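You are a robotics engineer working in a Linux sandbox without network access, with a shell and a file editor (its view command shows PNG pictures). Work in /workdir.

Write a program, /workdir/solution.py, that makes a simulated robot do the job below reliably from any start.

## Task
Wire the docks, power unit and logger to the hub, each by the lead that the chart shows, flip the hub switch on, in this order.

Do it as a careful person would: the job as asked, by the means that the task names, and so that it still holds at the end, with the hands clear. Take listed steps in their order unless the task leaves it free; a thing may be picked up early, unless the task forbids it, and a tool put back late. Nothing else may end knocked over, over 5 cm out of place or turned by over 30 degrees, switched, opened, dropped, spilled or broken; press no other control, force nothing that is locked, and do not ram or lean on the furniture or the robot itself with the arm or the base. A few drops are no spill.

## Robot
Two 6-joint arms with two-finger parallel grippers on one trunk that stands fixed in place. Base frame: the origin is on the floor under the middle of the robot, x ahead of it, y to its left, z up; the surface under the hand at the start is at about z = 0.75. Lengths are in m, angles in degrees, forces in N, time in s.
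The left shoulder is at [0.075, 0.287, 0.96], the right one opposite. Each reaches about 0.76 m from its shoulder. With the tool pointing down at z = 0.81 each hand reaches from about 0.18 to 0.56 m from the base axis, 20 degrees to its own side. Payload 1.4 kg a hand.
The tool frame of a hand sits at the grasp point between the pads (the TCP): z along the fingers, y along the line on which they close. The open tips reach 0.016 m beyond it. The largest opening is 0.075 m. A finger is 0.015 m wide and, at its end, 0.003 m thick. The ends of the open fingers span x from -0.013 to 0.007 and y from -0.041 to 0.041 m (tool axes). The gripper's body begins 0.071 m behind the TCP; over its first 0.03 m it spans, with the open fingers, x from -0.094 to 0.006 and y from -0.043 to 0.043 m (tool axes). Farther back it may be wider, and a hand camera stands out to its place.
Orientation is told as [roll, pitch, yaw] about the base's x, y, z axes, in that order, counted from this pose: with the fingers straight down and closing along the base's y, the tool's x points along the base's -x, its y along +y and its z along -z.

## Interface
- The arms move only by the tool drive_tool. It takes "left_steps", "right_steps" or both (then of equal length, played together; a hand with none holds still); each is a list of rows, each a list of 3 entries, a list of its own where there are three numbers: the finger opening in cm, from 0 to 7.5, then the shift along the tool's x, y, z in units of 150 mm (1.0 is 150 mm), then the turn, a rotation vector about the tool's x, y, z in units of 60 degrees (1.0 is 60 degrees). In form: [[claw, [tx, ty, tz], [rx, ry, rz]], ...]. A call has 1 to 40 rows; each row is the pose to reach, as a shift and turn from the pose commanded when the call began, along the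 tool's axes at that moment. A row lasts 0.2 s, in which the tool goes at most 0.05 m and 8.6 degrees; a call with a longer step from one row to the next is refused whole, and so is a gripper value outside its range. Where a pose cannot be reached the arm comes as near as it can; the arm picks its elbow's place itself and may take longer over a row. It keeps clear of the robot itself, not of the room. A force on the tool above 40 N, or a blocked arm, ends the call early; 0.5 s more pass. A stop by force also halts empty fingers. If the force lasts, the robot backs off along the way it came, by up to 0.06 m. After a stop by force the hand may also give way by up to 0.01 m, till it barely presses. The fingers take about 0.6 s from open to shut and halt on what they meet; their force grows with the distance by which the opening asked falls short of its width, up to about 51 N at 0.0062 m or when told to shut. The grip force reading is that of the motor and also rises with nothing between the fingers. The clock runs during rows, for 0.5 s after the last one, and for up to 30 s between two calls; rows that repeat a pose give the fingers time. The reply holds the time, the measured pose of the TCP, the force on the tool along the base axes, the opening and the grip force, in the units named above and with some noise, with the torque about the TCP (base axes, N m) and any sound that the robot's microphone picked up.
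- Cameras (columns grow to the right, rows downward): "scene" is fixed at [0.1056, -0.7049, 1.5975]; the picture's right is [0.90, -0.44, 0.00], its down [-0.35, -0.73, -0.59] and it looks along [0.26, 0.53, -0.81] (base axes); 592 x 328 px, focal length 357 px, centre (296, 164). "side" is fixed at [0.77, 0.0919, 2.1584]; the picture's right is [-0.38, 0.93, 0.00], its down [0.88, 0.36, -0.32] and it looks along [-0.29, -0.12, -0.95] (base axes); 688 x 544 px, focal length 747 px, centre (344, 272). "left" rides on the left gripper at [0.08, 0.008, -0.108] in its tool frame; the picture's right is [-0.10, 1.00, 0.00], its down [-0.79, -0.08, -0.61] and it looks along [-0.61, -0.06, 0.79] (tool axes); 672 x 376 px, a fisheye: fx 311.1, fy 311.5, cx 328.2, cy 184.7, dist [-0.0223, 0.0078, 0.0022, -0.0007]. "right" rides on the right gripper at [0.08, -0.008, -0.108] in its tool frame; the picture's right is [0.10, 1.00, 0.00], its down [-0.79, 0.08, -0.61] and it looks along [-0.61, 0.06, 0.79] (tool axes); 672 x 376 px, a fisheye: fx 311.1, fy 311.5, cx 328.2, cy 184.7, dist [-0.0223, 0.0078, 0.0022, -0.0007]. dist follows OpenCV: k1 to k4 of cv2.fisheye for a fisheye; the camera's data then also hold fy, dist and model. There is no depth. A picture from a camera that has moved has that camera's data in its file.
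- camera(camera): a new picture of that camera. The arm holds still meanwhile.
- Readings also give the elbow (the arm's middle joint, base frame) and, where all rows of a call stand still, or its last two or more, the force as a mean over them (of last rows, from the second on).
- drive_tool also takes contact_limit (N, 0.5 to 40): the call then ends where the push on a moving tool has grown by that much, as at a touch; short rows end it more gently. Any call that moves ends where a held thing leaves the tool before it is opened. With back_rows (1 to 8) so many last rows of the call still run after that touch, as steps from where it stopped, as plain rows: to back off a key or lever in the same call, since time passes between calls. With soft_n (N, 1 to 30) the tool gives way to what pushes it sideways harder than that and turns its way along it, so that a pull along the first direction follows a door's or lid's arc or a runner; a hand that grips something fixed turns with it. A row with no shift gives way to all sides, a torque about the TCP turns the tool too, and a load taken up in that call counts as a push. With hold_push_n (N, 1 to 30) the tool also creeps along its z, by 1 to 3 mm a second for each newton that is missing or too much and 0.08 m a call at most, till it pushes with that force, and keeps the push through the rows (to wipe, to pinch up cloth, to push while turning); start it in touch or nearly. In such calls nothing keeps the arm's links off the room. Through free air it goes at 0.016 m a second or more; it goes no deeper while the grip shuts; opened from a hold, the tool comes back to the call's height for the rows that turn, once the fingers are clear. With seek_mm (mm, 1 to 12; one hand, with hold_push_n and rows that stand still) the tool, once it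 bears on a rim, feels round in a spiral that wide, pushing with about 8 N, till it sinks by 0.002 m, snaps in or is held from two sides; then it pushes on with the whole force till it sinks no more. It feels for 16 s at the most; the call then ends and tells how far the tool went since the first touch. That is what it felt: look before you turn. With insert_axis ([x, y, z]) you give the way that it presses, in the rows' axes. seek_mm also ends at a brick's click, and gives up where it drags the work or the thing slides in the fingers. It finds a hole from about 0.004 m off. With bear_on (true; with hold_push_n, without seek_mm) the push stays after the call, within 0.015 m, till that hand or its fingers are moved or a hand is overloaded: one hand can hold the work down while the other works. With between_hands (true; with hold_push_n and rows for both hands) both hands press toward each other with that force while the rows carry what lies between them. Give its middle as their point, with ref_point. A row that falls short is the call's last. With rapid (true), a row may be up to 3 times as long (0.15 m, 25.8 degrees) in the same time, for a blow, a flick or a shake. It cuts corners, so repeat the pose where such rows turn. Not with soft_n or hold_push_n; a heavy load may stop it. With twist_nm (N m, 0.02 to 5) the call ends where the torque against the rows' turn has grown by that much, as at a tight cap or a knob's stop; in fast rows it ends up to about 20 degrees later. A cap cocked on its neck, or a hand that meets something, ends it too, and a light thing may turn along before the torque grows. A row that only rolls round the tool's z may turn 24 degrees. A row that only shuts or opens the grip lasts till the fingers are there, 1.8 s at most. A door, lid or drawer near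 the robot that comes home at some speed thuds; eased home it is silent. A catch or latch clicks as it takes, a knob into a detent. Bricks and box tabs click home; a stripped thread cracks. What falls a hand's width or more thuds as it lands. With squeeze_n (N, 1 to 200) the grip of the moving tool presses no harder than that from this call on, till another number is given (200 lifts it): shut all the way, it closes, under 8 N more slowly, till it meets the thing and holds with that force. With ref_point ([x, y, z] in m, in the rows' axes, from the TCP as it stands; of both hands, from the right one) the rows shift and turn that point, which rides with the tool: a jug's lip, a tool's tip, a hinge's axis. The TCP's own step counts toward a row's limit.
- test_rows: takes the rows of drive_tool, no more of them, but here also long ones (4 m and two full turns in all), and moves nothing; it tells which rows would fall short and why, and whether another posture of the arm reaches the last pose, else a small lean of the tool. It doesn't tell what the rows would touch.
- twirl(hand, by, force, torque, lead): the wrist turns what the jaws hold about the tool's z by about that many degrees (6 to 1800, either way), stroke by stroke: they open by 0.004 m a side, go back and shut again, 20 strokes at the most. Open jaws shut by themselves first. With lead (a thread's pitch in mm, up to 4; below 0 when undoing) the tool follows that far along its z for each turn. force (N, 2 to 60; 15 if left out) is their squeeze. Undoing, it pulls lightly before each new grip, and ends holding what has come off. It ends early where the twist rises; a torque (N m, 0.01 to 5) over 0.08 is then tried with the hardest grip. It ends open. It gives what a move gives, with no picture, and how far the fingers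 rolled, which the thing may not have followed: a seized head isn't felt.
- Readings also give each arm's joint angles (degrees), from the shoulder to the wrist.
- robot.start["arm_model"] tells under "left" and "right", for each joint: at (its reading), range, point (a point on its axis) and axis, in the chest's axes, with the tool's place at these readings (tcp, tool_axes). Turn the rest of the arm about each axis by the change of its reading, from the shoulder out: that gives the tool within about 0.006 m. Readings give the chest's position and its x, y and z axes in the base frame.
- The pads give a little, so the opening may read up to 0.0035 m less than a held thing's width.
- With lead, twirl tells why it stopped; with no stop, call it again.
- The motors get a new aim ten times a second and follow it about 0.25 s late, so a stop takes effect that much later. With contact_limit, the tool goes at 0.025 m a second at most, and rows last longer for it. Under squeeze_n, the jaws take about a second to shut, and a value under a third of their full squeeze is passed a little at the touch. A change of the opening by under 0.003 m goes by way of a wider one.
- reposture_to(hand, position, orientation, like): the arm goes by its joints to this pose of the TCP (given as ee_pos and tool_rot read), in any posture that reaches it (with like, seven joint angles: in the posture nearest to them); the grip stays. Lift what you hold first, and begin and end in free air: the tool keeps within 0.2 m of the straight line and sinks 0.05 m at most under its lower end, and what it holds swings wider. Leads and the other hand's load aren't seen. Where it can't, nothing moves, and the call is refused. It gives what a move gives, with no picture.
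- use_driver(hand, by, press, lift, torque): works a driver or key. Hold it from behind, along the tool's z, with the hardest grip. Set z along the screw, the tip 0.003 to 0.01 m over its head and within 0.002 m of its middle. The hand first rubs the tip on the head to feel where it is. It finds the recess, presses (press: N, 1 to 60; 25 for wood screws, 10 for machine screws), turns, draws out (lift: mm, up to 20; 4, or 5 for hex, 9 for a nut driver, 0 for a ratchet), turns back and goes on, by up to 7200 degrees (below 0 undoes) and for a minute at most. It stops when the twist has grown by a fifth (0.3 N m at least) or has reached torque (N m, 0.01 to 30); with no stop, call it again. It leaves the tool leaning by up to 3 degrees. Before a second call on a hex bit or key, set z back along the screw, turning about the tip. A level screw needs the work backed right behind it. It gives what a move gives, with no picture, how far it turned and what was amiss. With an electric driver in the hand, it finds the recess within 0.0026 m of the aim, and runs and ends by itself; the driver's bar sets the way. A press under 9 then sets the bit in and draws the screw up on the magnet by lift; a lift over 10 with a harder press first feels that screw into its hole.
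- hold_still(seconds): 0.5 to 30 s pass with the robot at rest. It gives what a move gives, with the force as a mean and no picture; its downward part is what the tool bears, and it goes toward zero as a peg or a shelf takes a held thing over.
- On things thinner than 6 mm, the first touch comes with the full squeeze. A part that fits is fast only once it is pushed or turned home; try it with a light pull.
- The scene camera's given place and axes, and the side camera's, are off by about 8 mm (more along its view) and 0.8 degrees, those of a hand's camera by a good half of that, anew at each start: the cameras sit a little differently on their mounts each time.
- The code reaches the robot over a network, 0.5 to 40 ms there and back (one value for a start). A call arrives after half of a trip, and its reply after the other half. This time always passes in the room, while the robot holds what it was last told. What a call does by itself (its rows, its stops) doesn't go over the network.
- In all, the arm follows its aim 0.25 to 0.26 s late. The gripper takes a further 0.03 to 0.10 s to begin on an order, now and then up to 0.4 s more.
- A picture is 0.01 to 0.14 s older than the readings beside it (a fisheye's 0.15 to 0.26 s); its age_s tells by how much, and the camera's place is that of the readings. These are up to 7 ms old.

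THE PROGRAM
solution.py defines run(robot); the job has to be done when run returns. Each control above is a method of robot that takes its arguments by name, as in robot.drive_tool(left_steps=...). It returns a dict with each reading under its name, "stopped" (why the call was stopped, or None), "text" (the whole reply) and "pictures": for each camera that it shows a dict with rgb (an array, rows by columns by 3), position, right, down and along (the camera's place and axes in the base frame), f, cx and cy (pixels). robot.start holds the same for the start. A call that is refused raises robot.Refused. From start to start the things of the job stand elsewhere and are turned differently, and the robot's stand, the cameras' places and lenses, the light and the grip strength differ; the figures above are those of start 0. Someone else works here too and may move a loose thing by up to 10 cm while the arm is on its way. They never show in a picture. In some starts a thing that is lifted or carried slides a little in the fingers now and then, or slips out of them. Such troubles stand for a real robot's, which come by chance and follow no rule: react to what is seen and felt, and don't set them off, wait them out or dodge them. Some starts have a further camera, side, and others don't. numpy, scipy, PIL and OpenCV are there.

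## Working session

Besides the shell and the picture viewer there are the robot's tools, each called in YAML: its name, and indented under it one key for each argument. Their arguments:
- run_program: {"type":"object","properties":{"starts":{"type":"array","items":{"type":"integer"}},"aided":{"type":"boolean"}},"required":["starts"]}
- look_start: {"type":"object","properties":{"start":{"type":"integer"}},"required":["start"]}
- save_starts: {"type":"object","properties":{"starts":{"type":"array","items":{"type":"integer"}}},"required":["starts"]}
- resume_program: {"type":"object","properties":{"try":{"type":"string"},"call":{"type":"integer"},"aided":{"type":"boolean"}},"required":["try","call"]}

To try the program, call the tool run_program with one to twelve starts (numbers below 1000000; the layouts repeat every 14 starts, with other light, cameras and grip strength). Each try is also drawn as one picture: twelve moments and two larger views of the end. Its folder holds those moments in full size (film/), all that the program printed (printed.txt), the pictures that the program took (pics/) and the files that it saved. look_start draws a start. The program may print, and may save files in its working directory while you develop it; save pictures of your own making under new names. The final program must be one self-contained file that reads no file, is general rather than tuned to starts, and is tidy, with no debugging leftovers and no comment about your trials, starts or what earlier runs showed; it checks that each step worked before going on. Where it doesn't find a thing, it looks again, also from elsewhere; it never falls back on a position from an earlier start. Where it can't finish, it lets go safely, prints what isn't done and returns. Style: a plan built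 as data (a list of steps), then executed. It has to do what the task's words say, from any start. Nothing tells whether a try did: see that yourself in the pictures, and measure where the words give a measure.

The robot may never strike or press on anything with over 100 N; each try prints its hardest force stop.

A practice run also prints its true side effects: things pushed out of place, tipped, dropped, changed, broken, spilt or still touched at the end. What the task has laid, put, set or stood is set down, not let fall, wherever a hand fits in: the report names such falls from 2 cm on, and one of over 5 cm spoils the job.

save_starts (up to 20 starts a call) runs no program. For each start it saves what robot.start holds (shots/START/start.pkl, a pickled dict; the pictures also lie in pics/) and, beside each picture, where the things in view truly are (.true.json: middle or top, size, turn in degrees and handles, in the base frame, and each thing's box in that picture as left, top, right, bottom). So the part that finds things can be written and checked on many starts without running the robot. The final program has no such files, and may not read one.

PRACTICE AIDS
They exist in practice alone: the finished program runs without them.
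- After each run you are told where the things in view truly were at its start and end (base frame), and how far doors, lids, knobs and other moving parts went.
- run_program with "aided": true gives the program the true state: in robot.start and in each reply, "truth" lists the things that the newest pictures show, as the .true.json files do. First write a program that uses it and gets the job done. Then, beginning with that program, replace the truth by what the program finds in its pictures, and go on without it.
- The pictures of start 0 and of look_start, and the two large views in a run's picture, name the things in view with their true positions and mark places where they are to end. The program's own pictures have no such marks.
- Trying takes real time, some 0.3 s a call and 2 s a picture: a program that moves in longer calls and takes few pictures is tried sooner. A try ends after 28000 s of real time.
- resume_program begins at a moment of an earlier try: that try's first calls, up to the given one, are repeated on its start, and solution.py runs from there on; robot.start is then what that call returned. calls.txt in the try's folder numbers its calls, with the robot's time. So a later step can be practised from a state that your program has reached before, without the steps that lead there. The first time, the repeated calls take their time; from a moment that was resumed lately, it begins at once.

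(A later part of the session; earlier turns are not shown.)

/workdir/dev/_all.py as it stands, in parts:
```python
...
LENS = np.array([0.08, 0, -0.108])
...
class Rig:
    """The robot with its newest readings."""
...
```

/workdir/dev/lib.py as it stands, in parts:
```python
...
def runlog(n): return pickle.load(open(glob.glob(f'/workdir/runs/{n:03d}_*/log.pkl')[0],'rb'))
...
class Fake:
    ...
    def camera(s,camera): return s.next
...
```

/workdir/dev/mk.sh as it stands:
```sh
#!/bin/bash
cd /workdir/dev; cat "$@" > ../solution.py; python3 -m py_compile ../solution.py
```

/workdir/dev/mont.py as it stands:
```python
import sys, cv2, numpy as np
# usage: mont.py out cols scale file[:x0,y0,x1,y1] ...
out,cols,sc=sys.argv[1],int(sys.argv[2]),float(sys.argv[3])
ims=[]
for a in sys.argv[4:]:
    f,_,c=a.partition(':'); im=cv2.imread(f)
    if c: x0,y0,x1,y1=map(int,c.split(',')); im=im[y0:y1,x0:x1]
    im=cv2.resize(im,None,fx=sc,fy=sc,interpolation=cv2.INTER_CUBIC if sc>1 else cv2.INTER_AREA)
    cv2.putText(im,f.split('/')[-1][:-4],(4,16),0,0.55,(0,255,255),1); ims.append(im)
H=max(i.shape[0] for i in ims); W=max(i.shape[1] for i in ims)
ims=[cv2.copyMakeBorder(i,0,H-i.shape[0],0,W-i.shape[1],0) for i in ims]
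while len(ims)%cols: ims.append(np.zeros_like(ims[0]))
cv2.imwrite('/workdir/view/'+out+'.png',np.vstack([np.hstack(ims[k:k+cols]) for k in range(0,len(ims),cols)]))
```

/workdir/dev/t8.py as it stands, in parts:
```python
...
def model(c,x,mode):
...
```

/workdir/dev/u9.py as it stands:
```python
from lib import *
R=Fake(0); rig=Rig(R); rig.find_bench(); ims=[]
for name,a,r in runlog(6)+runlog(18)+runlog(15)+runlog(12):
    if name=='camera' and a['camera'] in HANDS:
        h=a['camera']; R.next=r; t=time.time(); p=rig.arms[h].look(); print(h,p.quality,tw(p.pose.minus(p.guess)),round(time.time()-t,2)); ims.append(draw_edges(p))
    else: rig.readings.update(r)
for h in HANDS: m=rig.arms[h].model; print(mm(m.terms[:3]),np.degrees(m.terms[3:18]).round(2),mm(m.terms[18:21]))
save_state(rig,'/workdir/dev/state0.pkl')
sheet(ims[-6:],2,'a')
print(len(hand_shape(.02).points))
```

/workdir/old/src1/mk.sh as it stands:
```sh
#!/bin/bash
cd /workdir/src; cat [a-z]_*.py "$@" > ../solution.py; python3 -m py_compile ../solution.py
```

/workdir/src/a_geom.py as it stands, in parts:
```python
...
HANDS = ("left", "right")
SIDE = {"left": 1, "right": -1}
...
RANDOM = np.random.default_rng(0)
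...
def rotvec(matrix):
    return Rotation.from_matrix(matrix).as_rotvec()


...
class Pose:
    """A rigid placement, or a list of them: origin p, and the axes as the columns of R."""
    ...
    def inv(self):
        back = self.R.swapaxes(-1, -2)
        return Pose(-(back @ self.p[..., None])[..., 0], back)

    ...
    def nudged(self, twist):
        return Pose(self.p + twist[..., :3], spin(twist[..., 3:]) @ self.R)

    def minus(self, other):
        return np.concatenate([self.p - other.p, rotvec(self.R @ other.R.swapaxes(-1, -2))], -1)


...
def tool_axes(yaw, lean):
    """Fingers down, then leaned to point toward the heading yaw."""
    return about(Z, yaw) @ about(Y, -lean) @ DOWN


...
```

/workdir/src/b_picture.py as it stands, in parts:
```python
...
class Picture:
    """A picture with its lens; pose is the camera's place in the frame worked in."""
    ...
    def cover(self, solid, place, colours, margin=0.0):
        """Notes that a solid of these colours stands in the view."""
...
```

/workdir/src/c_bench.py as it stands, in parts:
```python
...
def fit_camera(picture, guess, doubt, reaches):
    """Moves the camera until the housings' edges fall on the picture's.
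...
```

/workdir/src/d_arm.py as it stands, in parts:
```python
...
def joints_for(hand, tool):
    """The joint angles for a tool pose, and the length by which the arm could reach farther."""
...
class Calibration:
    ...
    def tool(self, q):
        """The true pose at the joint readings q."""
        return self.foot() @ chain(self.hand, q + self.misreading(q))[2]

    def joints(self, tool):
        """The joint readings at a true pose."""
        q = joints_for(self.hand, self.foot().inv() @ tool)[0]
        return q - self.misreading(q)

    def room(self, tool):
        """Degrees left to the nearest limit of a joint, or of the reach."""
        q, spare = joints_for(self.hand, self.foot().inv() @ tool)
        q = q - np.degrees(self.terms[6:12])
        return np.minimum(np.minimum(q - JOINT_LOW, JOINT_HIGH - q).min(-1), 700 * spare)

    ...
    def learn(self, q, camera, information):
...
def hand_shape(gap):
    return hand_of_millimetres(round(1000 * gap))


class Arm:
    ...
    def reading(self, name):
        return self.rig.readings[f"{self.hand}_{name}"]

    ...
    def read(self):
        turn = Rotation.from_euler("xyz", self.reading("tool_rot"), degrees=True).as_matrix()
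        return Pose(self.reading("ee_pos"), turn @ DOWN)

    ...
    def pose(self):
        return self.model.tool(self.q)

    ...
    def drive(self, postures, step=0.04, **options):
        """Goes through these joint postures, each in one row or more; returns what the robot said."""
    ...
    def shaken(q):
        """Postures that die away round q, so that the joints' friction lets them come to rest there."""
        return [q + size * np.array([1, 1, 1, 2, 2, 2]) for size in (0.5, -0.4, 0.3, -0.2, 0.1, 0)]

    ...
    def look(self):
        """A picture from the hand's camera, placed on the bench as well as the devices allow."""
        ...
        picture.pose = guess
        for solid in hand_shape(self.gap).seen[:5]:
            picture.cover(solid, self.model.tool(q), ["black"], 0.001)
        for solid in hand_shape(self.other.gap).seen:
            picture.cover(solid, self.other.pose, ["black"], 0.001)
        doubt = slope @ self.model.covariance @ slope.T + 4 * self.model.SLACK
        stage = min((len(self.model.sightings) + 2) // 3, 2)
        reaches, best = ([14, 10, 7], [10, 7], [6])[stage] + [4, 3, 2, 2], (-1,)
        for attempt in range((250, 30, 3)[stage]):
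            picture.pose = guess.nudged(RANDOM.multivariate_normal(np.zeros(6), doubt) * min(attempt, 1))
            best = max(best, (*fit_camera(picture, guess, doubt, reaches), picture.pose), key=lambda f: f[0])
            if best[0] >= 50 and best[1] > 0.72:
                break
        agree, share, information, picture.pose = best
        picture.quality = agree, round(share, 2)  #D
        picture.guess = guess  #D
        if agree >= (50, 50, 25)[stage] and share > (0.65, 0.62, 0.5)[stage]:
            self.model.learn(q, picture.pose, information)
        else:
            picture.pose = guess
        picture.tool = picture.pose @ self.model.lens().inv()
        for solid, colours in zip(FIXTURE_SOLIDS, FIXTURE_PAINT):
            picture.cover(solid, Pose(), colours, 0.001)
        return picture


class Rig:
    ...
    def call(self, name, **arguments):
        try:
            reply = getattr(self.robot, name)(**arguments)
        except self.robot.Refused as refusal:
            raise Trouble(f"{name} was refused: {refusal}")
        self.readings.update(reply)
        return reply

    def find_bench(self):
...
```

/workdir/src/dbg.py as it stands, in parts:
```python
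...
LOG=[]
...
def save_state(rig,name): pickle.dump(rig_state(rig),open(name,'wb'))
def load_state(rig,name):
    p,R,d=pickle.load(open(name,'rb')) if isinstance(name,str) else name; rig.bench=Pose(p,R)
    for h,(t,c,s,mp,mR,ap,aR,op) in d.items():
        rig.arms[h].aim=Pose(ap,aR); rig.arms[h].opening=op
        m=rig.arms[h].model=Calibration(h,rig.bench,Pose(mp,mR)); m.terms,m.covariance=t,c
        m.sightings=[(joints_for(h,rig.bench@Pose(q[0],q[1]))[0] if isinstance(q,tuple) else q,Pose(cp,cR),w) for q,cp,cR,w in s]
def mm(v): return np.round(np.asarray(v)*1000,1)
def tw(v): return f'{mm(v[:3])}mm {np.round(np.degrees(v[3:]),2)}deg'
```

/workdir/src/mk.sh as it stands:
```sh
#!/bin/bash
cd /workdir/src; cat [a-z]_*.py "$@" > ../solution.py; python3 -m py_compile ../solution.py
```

View /workdir/start0/pics/000_side.png

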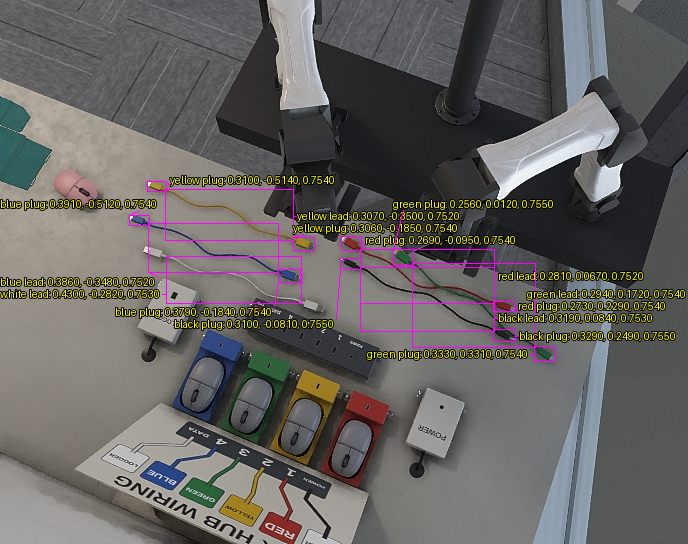

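View /workdir/start0/pics/000_scene.png

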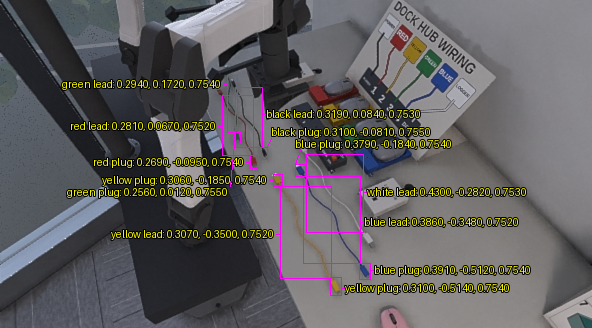

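```bash
cd /workdir; for r in 006 007 008 012 013 014 015 017 018; do echo $r: $(ls runs/${r}_start0/pics | grep png); done; python3 dev/mont.py a 3 1 $(ls runs/018_start0/pics/*right.png | head -12)
```

```text
006: 000_left.png 000_right.png 000_scene.png 000_side.png 006_left.png 009_left.png 013_left.png 016_left.png 020_left.png 023_left.png 027_left.png 032_right.png 035_right.png 039_right.png 042_right.png 046_right.png 050_right.png 053_right.png
007: 062_right.png 066_right.png 070_right.png 072_right.png 074_right.png 077_left.png 078_scene.png 079_side.png 081_left.png 082_scene.png 083_side.png
008: 063_right.png 067_right.png 070_right.png 072_right.png 074_right.png 077_right.png 081_right.png 084_left.png 085_scene.png 086_side.png
012: 063_right.png 074_right.png 077_side.png 078_right.png 084_side.png 085_right.png 088_side.png 089_right.png
013: 086_side.png 087_right.png 090_side.png 092_side.png 094_side.png 097_side.png 099_side.png 101_side.png 104_side.png 106_side.png 107_right.png 109_side.png 111_side.png 114_side.png 116_side.png 118_side.png 119_right.png
014: 090_right.png 100_right.png 101_side.png 104_side.png 106_side.png 109_side.png 111_side.png 114_side.png 115_right.png
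015: 119_side.png 121_side.png 125_side.png 127_right.png 129_right.png 133_left.png 135_left.png 138_scene.png 139_side.png
017: 064_right.png 068_right.png 072_right.png 075_right.png 079_right.png
018: 064_right.png 070_right.png 076_right.png 082_right.png 088_right.png 093_right.png 099_right.png 105_right.png 111_right.png 117_right.png 123_right.png 128_right.png 134_right.png 137_right.png 140_right.png 144_right.png 147_right.png
```

View /workdir/view/a.png

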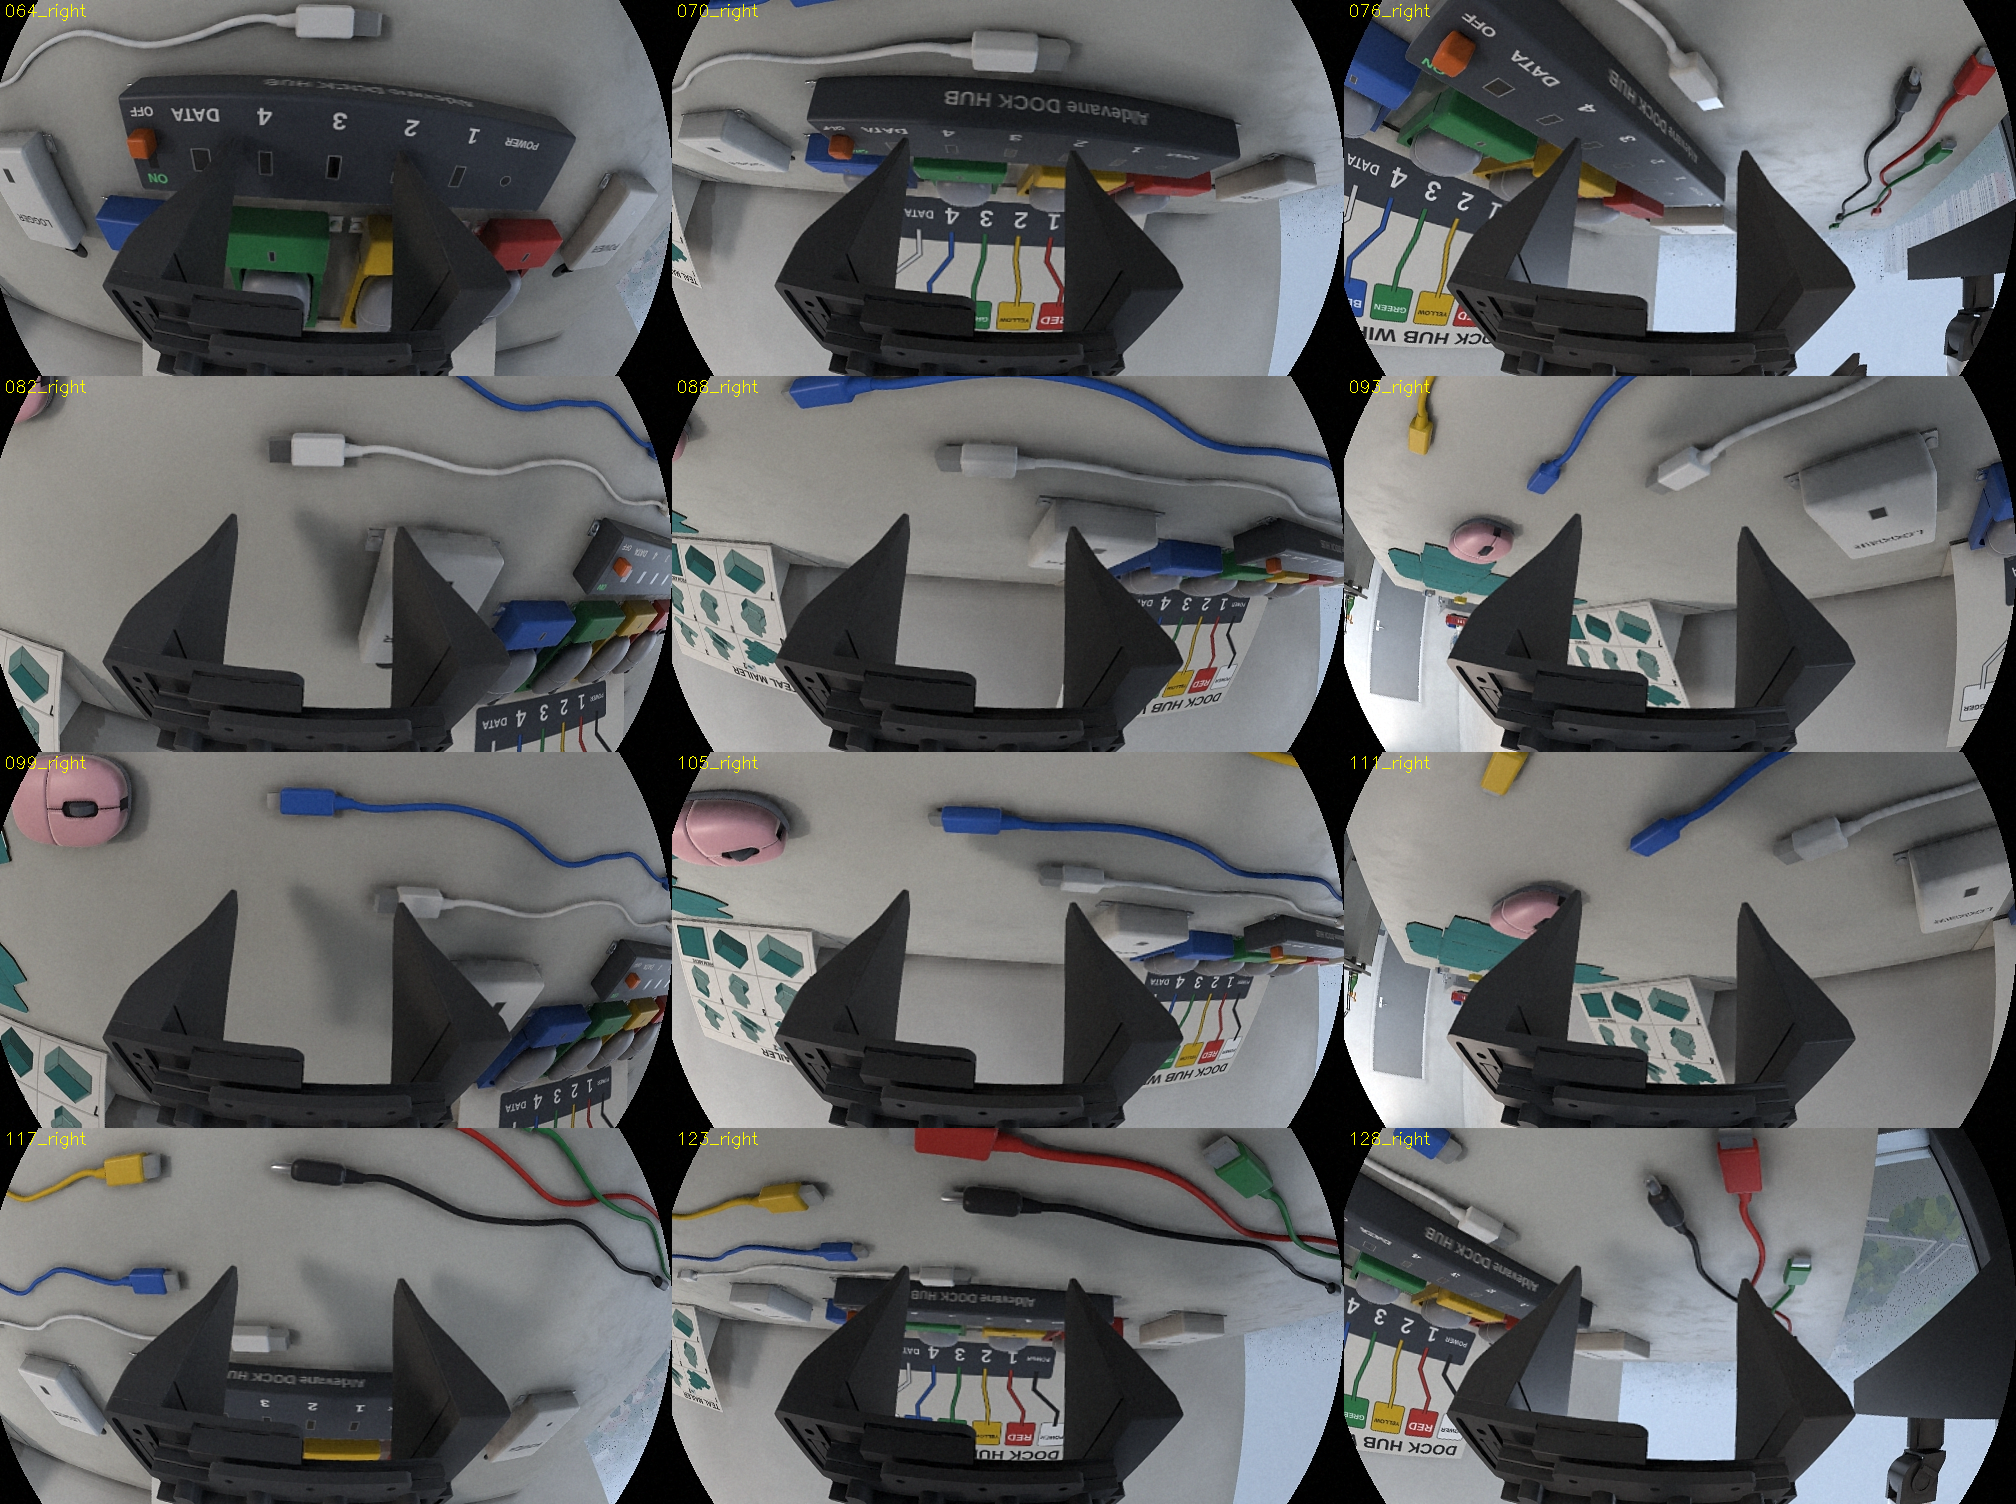

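```bash
cd /workdir/dev; time python3 u9.py
```

```text
left (130, 0.86) [17.8  4.1  0.7]mm [ 2.4   4.28 -1.03]deg 1.15
left (98, 0.76) [ 1.  -2.3  0.5]mm [ 0.22 -0.06  0.01]deg 0.1
left (106, 0.78) [ 3.4 -1.5 -1.6]mm [-0.03  0.26 -0.07]deg 0.1
left (85, 0.75) [ 0.5  1.4 -0.2]mm [ 0.13 -0.1   0.21]deg 0.09
left (86, 0.88) [ 0.3 -0.6 -0.3]mm [-0.05  0.07 -0.  ]deg 0.09
left (74, 0.64) [-0.2 -0.8 -0.7]mm [ 0.04 -0.04 -0.38]deg 0.13
left (107, 0.86) [0.4 0.1 0.2]mm [0.06 0.07 0.08]deg 0.08
right (126, 0.78) [14.4  0.9  6.8]mm [ 0.11 -0.55 -0.95]deg 0.61
right (96, 0.73) [-2.9 -2.  -1.1]mm [-0.29  0.12  0.12]deg 0.15
right (114, 0.78) [-2.2  0.8 -2.2]mm [ 0.55 -0.58  0.26]deg 0.1
right (74, 0.64) [-1.3  0.2 -0. ]mm [-0.01 -0.24  0.07]deg 0.88
right (78, 0.8) [-1.1  0.9 -0.3]mm [0.09 0.22 0.22]deg 0.08
right (81, 0.64) [-1.4  1.7 -1.2]mm [ 0.06 -0.18 -0.08]deg 0.13
right (76, 0.66) [-0.2  1.1 -1.1]mm [ 0.13 -0.11  0.08]deg 0.13
right (48, 0.45) [0. 0. 0.]mm [0. 0. 0.]deg 0.13
right (87, 0.68) [-0.2  1.   0.9]mm [-0.03 -0.34  0.08]deg 0.13
right (72, 0.71) [-2.1  0.4 -0.7]mm [ 0.04 -0.27  0.13]deg 0.13
right (47, 0.69) [ 1.1 -0.3 -0.9]mm [-0.13  0.07 -0.01]deg 0.12
right (44, 0.59) [-0.6  0.8  0.8]mm [ 0.06 -0.14  0.16]deg 0.13
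right (8, 0.31) [0. 0. 0.]mm [0. 0. 0.]deg 0.1
right (35, 0.57) [-0.2  0.1 -0.5]mm [-0.08  0.07  0.13]deg 0.12
right (44, 0.67) [-0.2  0.1  0.4]mm [ 0.03 -0.06  0.06]deg 0.11
right (0, 0.0) [0. 0. 0.]mm [0. 0. 0.]deg 0.05
right (47, 0.8) [ 0.4 -0.  -0.6]mm [-0.08 -0.09 -0.03]deg 0.14
right (84, 0.83) [ 0.6 -0.   0.1]mm [-0.08 -0.13 -0.01]deg 0.09
right (59, 0.8) [-0.4  0.1 -0. ]mm [-0.03 -0.03  0.1 ]deg 0.1
right (52, 0.8) [ 0.   0.1 -0.1]mm [-0.09 -0.03  0.01]deg 0.09
right (48, 0.71) [-0.   0.2 -0. ]mm [-0.09 -0.04  0.01]deg 0.15
right (51, 0.73) [ 0.1  0.2 -0. ]mm [-0.07 -0.01  0.05]deg 0.11
right (48, 0.69) [ 0.1  0.2 -0. ]mm [-0.07 -0.01  0.03]deg 0.12
right (47, 0.67) [0.1 0.2 0. ]mm [-0.06 -0.02  0.06]deg 0.14
right (58, 0.61) [0.2 0.8 0.5]mm [-0.3  -0.06  0.34]deg 0.14
right (46, 0.69) [ 1.3 -0.2  0.5]mm [ 0.2  -0.14 -0.21]deg 0.12
left (108, 0.69) [0.3 1.3 1. ]mm [0.17 0.03 0.22]deg 0.13
left (15, 0.65) [0. 0. 0.]mm [0. 0. 0.]deg 0.1
right (26, 0.65) [-0.1  0.3 -0.8]mm [ 0.13  0.15 -0.12]deg 0.15
right (13, 0.76) [0. 0. 0.]mm [0. 0. 0.]deg 0.13
right (33, 0.69) [-0.2 -0.2 -0.8]mm [ 0.09  0.24 -0.14]deg 0.13
right (46, 0.73) [-1.   0.2 -0. ]mm [-0.08 -0.03 -0.05]deg 0.15
right (6, 0.2) [0. 0. 0.]mm [0. 0. 0.]deg 0.15
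[-0.7 -2.2 -0.3] [ 0.49  0.05  0.2  -0.01  0.86  0.07  3.38 -0.67 -0.9   0.    0.01 -0.03  0.08  0.02  0.  ] [26.3 -3.1  2.3]
[ 6.9  3.5 -1.6] [ 0.39  0.58  0.11  0.44  1.87 -1.77 -1.74  1.    1.35  0.   -0.    0.03 -0.04 -0.04  0.  ] [  2.3 -14.    6.7]
273
real	0m8.840s
user	0m8.425s
sys	0m0.411s
```

```bash
cd /workdir/dev; cat > v1.py <<'EOF'
from lib import *
import lib
R=Fake(0); rig=Rig(R); rig.find_bench()
pics={h:[] for h in HANDS}
for name,a,r in runlog(6):
    if name=='camera' and a['camera'] in HANDS:
        h=a['camera']; arm=rig.arms[h]
        picture = Picture(r["pictures"][h])
        q = joints_for(h, picture.given @ arm.model.mount.inv())[0]
        picture.pose,_=arm.model.camera(q)
        for solid in hand_shape(arm.gap).seen[:5]: picture.cover(solid, arm.model.tool(q), ["black"], 0.001)
        pics[h].append((q,picture))
    else: rig.readings.update(r)
for h in HANDS:
  for q,picture in pics[h][:3]:
    m=rig.arms[h].model; guess,slope=m.camera(q); doubt = slope @ m.covariance @ slope.T + 4 * m.SLACK
    res=[]
    for k in range(150):
        picture.pose = guess.nudged(RANDOM.multivariate_normal(np.zeros(6), doubt))
        f=fit_camera(picture, guess, doubt, [14,10,7,4,3,2,2]); res.append((f[0],f[1],picture.pose))
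    res.sort(key=lambda f:-f[0])
    print(h)
    for f in res[:8]: print('  ',f[0],round(f[1],2),tw(f[2].minus(guess)))
    best=res[0]
    for k in range(25):
        picture.pose=best[2].nudged(RANDOM.normal(size=6)*([0.002]*3+[0.004]*3))
        f=fit_camera(picture, guess, doubt, [7,4,3,2,2])
        if f[0]>best[0]: best=(f[0],f[1],picture.pose); print('   hop',k,best[0],round(best[1],2),tw(best[2].minus(guess)))
EOF
time python3 v1.py
```

```text
left
   132 0.87 [17.8  4.1  0.8]mm [ 2.4   4.28 -1.03]deg
   131 0.87 [17.8  4.1  0.7]mm [ 2.4   4.27 -1.03]deg
   131 0.87 [17.8  4.1  0.7]mm [ 2.4   4.27 -1.03]deg
   130 0.86 [17.8  4.1  0.7]mm [ 2.4   4.28 -1.03]deg
   130 0.86 [17.8  4.1  0.7]mm [ 2.41  4.28 -1.03]deg
   130 0.86 [17.8  4.1  0.7]mm [ 2.41  4.27 -1.02]deg
   130 0.86 [17.7  4.1  0.7]mm [ 2.4   4.27 -1.03]deg
   130 0.86 [17.8  4.1  0.7]mm [ 2.41  4.27 -1.03]deg
   hop 3 133 0.88 [17.8  4.1  0.7]mm [ 2.41  4.27 -1.03]deg
left
   106 0.79 [15.9  0.8  0.7]mm [ 2.62  3.96 -0.95]deg
   105 0.78 [16.   0.7  0.8]mm [ 2.62  3.97 -0.95]deg
   104 0.78 [15.9  0.7  0.8]mm [ 2.63  3.97 -0.95]deg
   103 0.77 [15.9  0.8  0.7]mm [ 2.62  3.95 -0.95]deg
   103 0.77 [16.   0.9  0.8]mm [ 2.62  3.97 -0.96]deg
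   103 0.77 [16.   0.7  0.8]mm [ 2.63  3.98 -0.95]deg
   102 0.76 [15.9  0.8  0.8]mm [ 2.62  3.96 -0.95]deg
   102 0.76 [15.9  0.8  0.7]mm [ 2.62  3.96 -0.95]deg
left
   107 0.77 [16.7  6.6 -3.7]mm [ 2.95  4.07 -1.23]deg
   105 0.76 [16.6  6.6 -3.8]mm [ 2.96  4.05 -1.23]deg
   105 0.76 [16.7  6.7 -3.8]mm [ 2.95  4.06 -1.23]deg
   104 0.75 [16.6  6.7 -3.9]mm [ 2.95  4.04 -1.24]deg
   68 0.5 [  6.8   4.8 -12.6]mm [ 3.05  1.77 -0.68]deg
   61 0.41 [ 4.6 10.8 -3. ]mm [ 1.94  2.89 -2.32]deg
   56 0.38 [-4.6 18.9  3.5]mm [ 4.17  2.44 -0.67]deg
   56 0.37 [-15.2   9.   -1.5]mm [ 2.94 -1.88 -1.06]deg
right
   143 0.89 [12.7  6.5 -0.1]mm [ 0.04 -1.6  -1.01]deg
   143 0.89 [12.7  6.5 -0.1]mm [ 0.04 -1.6  -1.01]deg
   142 0.88 [12.7  6.5 -0.1]mm [ 0.04 -1.6  -1.01]deg
   142 0.88 [12.7  6.6 -0.1]mm [ 0.04 -1.61 -1.01]deg
   142 0.88 [12.7  6.5 -0.1]mm [ 0.04 -1.6  -1.01]deg
   142 0.88 [12.7  6.5 -0.1]mm [ 0.04 -1.6  -1.01]deg
   142 0.88 [12.7  6.5 -0.1]mm [ 0.04 -1.6  -1.01]deg
   142 0.88 [12.7  6.5 -0.1]mm [ 0.04 -1.6  -1.01]deg
right
   115 0.86 [9.6 7.8 0.4]mm [-0.39 -1.35 -0.9 ]deg
   115 0.86 [9.7 7.8 0.4]mm [-0.39 -1.34 -0.9 ]deg
   115 0.86 [9.7 7.8 0.4]mm [-0.39 -1.34 -0.9 ]deg
   115 0.86 [9.6 7.8 0.4]mm [-0.39 -1.35 -0.9 ]deg
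   114 0.86 [9.7 7.8 0.4]mm [-0.39 -1.34 -0.9 ]deg
   114 0.86 [9.6 7.8 0.4]mm [-0.39 -1.35 -0.9 ]deg
   114 0.86 [9.6 7.9 0.4]mm [-0.4  -1.35 -0.91]deg
   113 0.85 [9.7 7.8 0.4]mm [-0.39 -1.34 -0.9 ]deg
   hop 4 116 0.87 [9.6 7.8 0.4]mm [-0.39 -1.35 -0.9 ]deg
right
   115 0.78 [11.2  5.2  2.4]mm [ 0.5  -1.65 -1.04]deg
   114 0.77 [11.2  5.3  2.3]mm [ 0.5  -1.67 -1.07]deg
   113 0.76 [11.1  5.3  2.3]mm [ 0.5  -1.68 -1.07]deg
   113 0.76 [11.1  5.3  2.3]mm [ 0.49 -1.68 -1.07]deg
   113 0.76 [11.1  5.3  2.3]mm [ 0.5  -1.68 -1.07]deg
   113 0.76 [11.1  5.3  2.3]mm [ 0.5  -1.67 -1.07]deg
   113 0.76 [11.1  5.3  2.3]mm [ 0.49 -1.68 -1.07]deg
   113 0.76 [11.1  5.3  2.3]mm [ 0.5  -1.67 -1.07]deg
real	0m34.697s
user	0m34.648s
sys	0m0.126s
```

```bash
cd /workdir; python3 - <<'EOF'
import re
p='src/d_arm.py'; s=open(p).read()
s=s.replace('''        for attempt in range((250, 30, 3)[stage]):
            picture.pose = guess.nudged(RANDOM.multivariate_normal(np.zeros(6), doubt) * min(attempt, 1))
            best = max(best, (*fit_camera(picture, guess, doubt, reaches), picture.pose), key=lambda f: f[0])
            if best[0] >= 50 and best[1] > 0.72:
                break
''','''        for attempt in range((200, 30, 2)[stage]):
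            picture.pose = guess.nudged(RANDOM.multivariate_normal(np.zeros(6), doubt) * min(attempt, 1))
            best = max(best, (*fit_camera(picture, guess, doubt, reaches), picture.pose), key=lambda f: f[0])
''')
s=s.replace('''            self.model.learn(q, picture.pose, information)
''','''            away = np.linalg.solve(information + np.linalg.inv(20 * doubt), np.linalg.solve(doubt, picture.pose.minus(guess)))
            self.model.learn(q, picture.pose.nudged(away), information)
''')
open(p,'w').write(s)
EOF
cd dev; cat >> u9.py <<'EOF'
for h in HANDS: print(mm(np.sqrt(np.diag(rig.arms[h].model.covariance))[:3]))
EOF
time python3 u9.py
```

```text
left (132, 0.87) [17.8  4.1  0.8]mm [ 2.4   4.28 -1.03]deg 7.19
left (100, 0.78) [ 0.9 -2.3  0.4]mm [ 0.22 -0.08  0.  ]deg 0.99
left (110, 0.81) [ 3.3 -1.4 -1.7]mm [-0.04  0.25 -0.08]deg 0.9
left (86, 0.75) [ 0.4  1.5 -0.4]mm [ 0.11 -0.14  0.22]deg 0.9
left (85, 0.87) [ 0.3 -0.5 -0.3]mm [-0.06  0.07 -0.  ]deg 0.11
left (77, 0.66) [-0.2 -0.8 -0.7]mm [ 0.04 -0.05 -0.37]deg 0.1
left (106, 0.85) [0.4 0.1 0.2]mm [0.05 0.06 0.07]deg 0.1
right (143, 0.89) [12.7  6.5 -0.1]mm [ 0.04 -1.6  -1.01]deg 7.24
right (113, 0.86) [-2.3  1.4 -0. ]mm [-0.27  0.2   0.1 ]deg 0.98
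right (115, 0.78) [-2.3 -1.9  0.2]mm [ 0.28 -0.06 -0.  ]deg 1.01
right (82, 0.75) [-0.9 -2.1 -0.7]mm [-0.15 -0.07 -0.13]deg 0.89
right (82, 0.86) [-0.2  0.7 -0.2]mm [-0.1   0.11  0.22]deg 0.11
right (86, 0.69) [-0.5 -0.5 -0.5]mm [ 0.04  0.08 -0.04]deg 0.11
right (97, 0.84) [-0.4  0.2  0.4]mm [-0.08  0.01 -0.04]deg 0.11
right (72, 0.71) [-1.8 -0.1 -1.4]mm [ 0.01 -0.01 -0.08]deg 0.12
right (91, 0.72) [ 0.7 -0.1  0.2]mm [ 0.03 -0.04  0.06]deg 0.12
right (77, 0.76) [-0.8  0.2 -0.2]mm [ 0.   -0.03  0.13]deg 0.11
right (51, 0.77) [0.4 0.4 0.4]mm [ 0.1   0.03 -0.1 ]deg 0.1
right (55, 0.71) [ 0.3 -0.   0. ]mm [ 0.13  0.01 -0.03]deg 0.1
right (12, 0.55) [0. 0. 0.]mm [0. 0. 0.]deg 0.09
right (39, 0.68) [-0.2  0.2 -0. ]mm [0.02 0.01 0.05]deg 0.1
right (47, 0.73) [ 0.2 -0.2  0.1]mm [ 0.04 -0.   -0.03]deg 0.1
right (0, 0.0) [0. 0. 0.]mm [0. 0. 0.]deg 0.05
right (49, 0.84) [ 0.2 -0.1  0. ]mm [-0.05 -0.04 -0.02]deg 0.11
right (67, 0.73) [ 0.1  0.3 -0.1]mm [-0.02  0.05  0.04]deg 0.11
right (54, 0.81) [0.  0.5 0.2]mm [-0.02 -0.05  0.07]deg 0.11
right (54, 0.89) [ 0.1 -0.3 -0. ]mm [ 0.02 -0.11 -0.12]deg 0.1
right (53, 0.85) [ 0.2 -0.4 -0. ]mm [-0.08 -0.15 -0.1 ]deg 0.11
right (53, 0.83) [ 0.1 -0.3 -0. ]mm [-0.03 -0.1  -0.06]deg 0.11
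right (51, 0.81) [ 0.1 -0.3 -0.1]mm [-0.05 -0.1  -0.06]deg 0.11
right (51, 0.82) [ 0.1 -0.2 -0.1]mm [-0.03 -0.09 -0.03]deg 0.11
right (60, 0.66) [0.5 0.1 0.4]mm [-0.35 -0.15  0.23]deg 0.11
right (51, 0.78) [ 0.8  0.  -0.1]mm [ 0.01 -0.03 -0.18]deg 0.1
left (111, 0.71) [0.3 1.4 1.1]mm [0.17 0.02 0.23]deg 0.11
left (15, 0.65) [0. 0. 0.]mm [0. 0. 0.]deg 0.08
right (37, 0.86) [-0.4  0.2 -0.2]mm [ 0.17  0.11 -0.1 ]deg 0.1
right (16, 1.0) [0. 0. 0.]mm [0. 0. 0.]deg 0.09
right (40, 0.87) [-0.3  0.1 -0.8]mm [ 0.12  0.23 -0.1 ]deg 0.09
right (52, 0.85) [-0.3  0.1 -1. ]mm [-0.06  0.04  0.05]deg 0.1
right (14, 0.39) [0. 0. 0.]mm [0. 0. 0.]deg 0.11
[-0.8 -2.2 -0.3] [ 0.5   0.06  0.21 -0.01  0.87  0.1   3.36 -0.7  -0.88  0.    0.01 -0.03  0.07  0.02  0.  ] [26.5 -3.1  2.8]
[4.7 5.  1.3] [ 0.31  0.43  0.28  0.28  0.21 -0.17 -2.3   1.09  1.27  0.    0.04  0.03  0.31  0.33 -0.  ] [ 2.7 -4.2  2.7]
273
[1.2 1.5 1. ]
[1.  0.6 0.5]
real	0m25.121s
user	0m25.013s
sys	0m0.284s
```

```bash
cd /workdir; python3 dev/mont.py a 3 3 runs/018_start0/pics/134_right.png:200,120,440,290 runs/018_start0/pics/140_right.png:200,120,440,290 runs/018_start0/pics/147_right.png:200,120,440,290 shots/0/pics/000_left.png:230,120,470,290 shots/3/pics/000_left.png:230,120,470,290 shots/3/pics/000_right.png:200,120,440,290
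```

```text
(no output)
```

View /workdir/view/a.png

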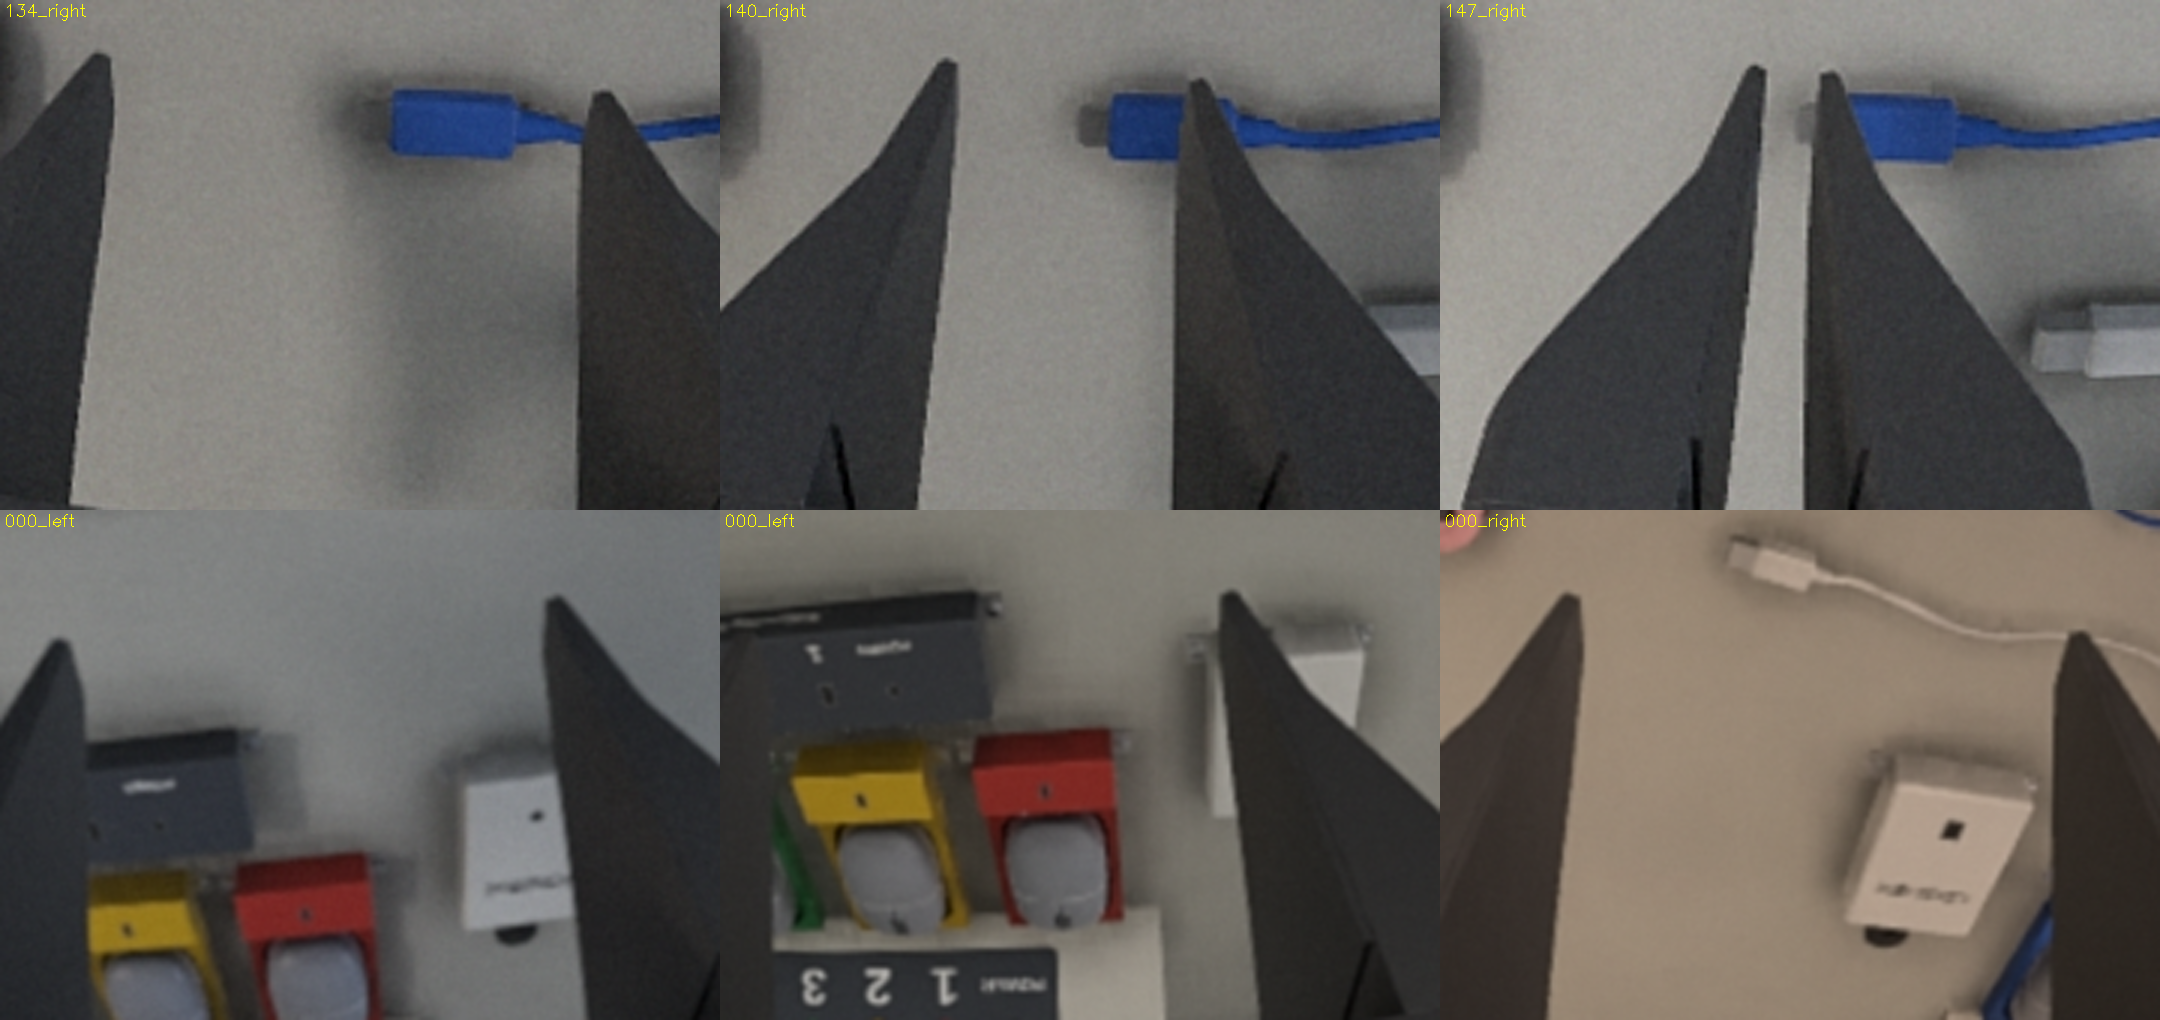

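```bash
cd /workdir; cat > dev/xc.py <<'EOF'
def go(a,T):
    q=a.model.joints(T); a.drive([q]+a.shaken(q)[3:])
def park(a): go(a,Pose([-0.2,SIDE[a.hand]*0.36,0.24],tool_axes(0,0)))
def begin(robot,run):
    import glob
    rig=Rig(robot); load_state(rig,glob.glob(f'/workdir/runs/{run:03d}_*/state.pkl')[0]); return rig
def shot(rig,*cams):
    return [rig.call('camera',camera=c) for c in cams]
def finish(rig):
    rig.call('hold_still',seconds=0.5); save_state(rig,'state.pkl'); pickle.dump(LOG,open('log.pkl','wb')); print('calls',rig.ncalls)
def st(a): return f"{mm(a.pose.p)} F{np.array(a.reading('force'))} gap {a.gap} grip {a.reading('grasp_force')}"
def viewpt(target,R,distance): return Pose(np.array(target)-R@(LENS+distance*np.array([-0.37,0,0.93])),R)
EOF
cat > dev/x1.py <<'EOF'
def run(robot):
    t0=time.time()
    rig=Rig(robot); f=rig.find_bench(); print(rig.bench.p,np.degrees(rotvec(rig.bench.R)))
    for h in HANDS: park(rig.arms[h])
    for h in HANDS:
        a=rig.arms[h]; s=SIDE[h]
        for x,y,z,yaw,lean in[(-.07,.08,.16,0,10),(-.04,.12,.13,-20,10),(-.05,.1,.1,0,30),(-.03,.05,.09,-40,35),(0,.1,.1,-70,25),(-.02,.05,.1,20,35),(-.12,.05,.12,-10,15)]:
            T=Pose([x,s*y,z],tool_axes(s*yaw,lean)); room=a.model.room(T)
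            if room<3: print('skip',h,x,y,z,room); continue
            go(a,T); t=time.process_time(); p=a.look(); print(h,round(room),p.quality,tw(p.pose.minus(p.guess)),round(time.process_time()-t,2),tw(a.pose.minus(T)))
        m=a.model; print(mm(m.terms[:3]),np.degrees(m.terms[3:18]).round(2),mm(m.terms[18:21]))
        for y in (0.1,0.34):
            T=viewpt([-0.15,s*y,0],tool_axes(0,-20),0.36); room=a.model.room(T)
            if room<3: print('skip',h,y,room); continue
            go(a,T); p=a.look(); print('survey',round(room),p.quality,tw(p.pose.minus(p.guess)))
        park(a)
    finish(rig); print('time',t0,time.time()-t0)
EOF
src/mk.sh dbg.py ../dev/xc.py ../dev/x1.py
```

```text
(no output)
```

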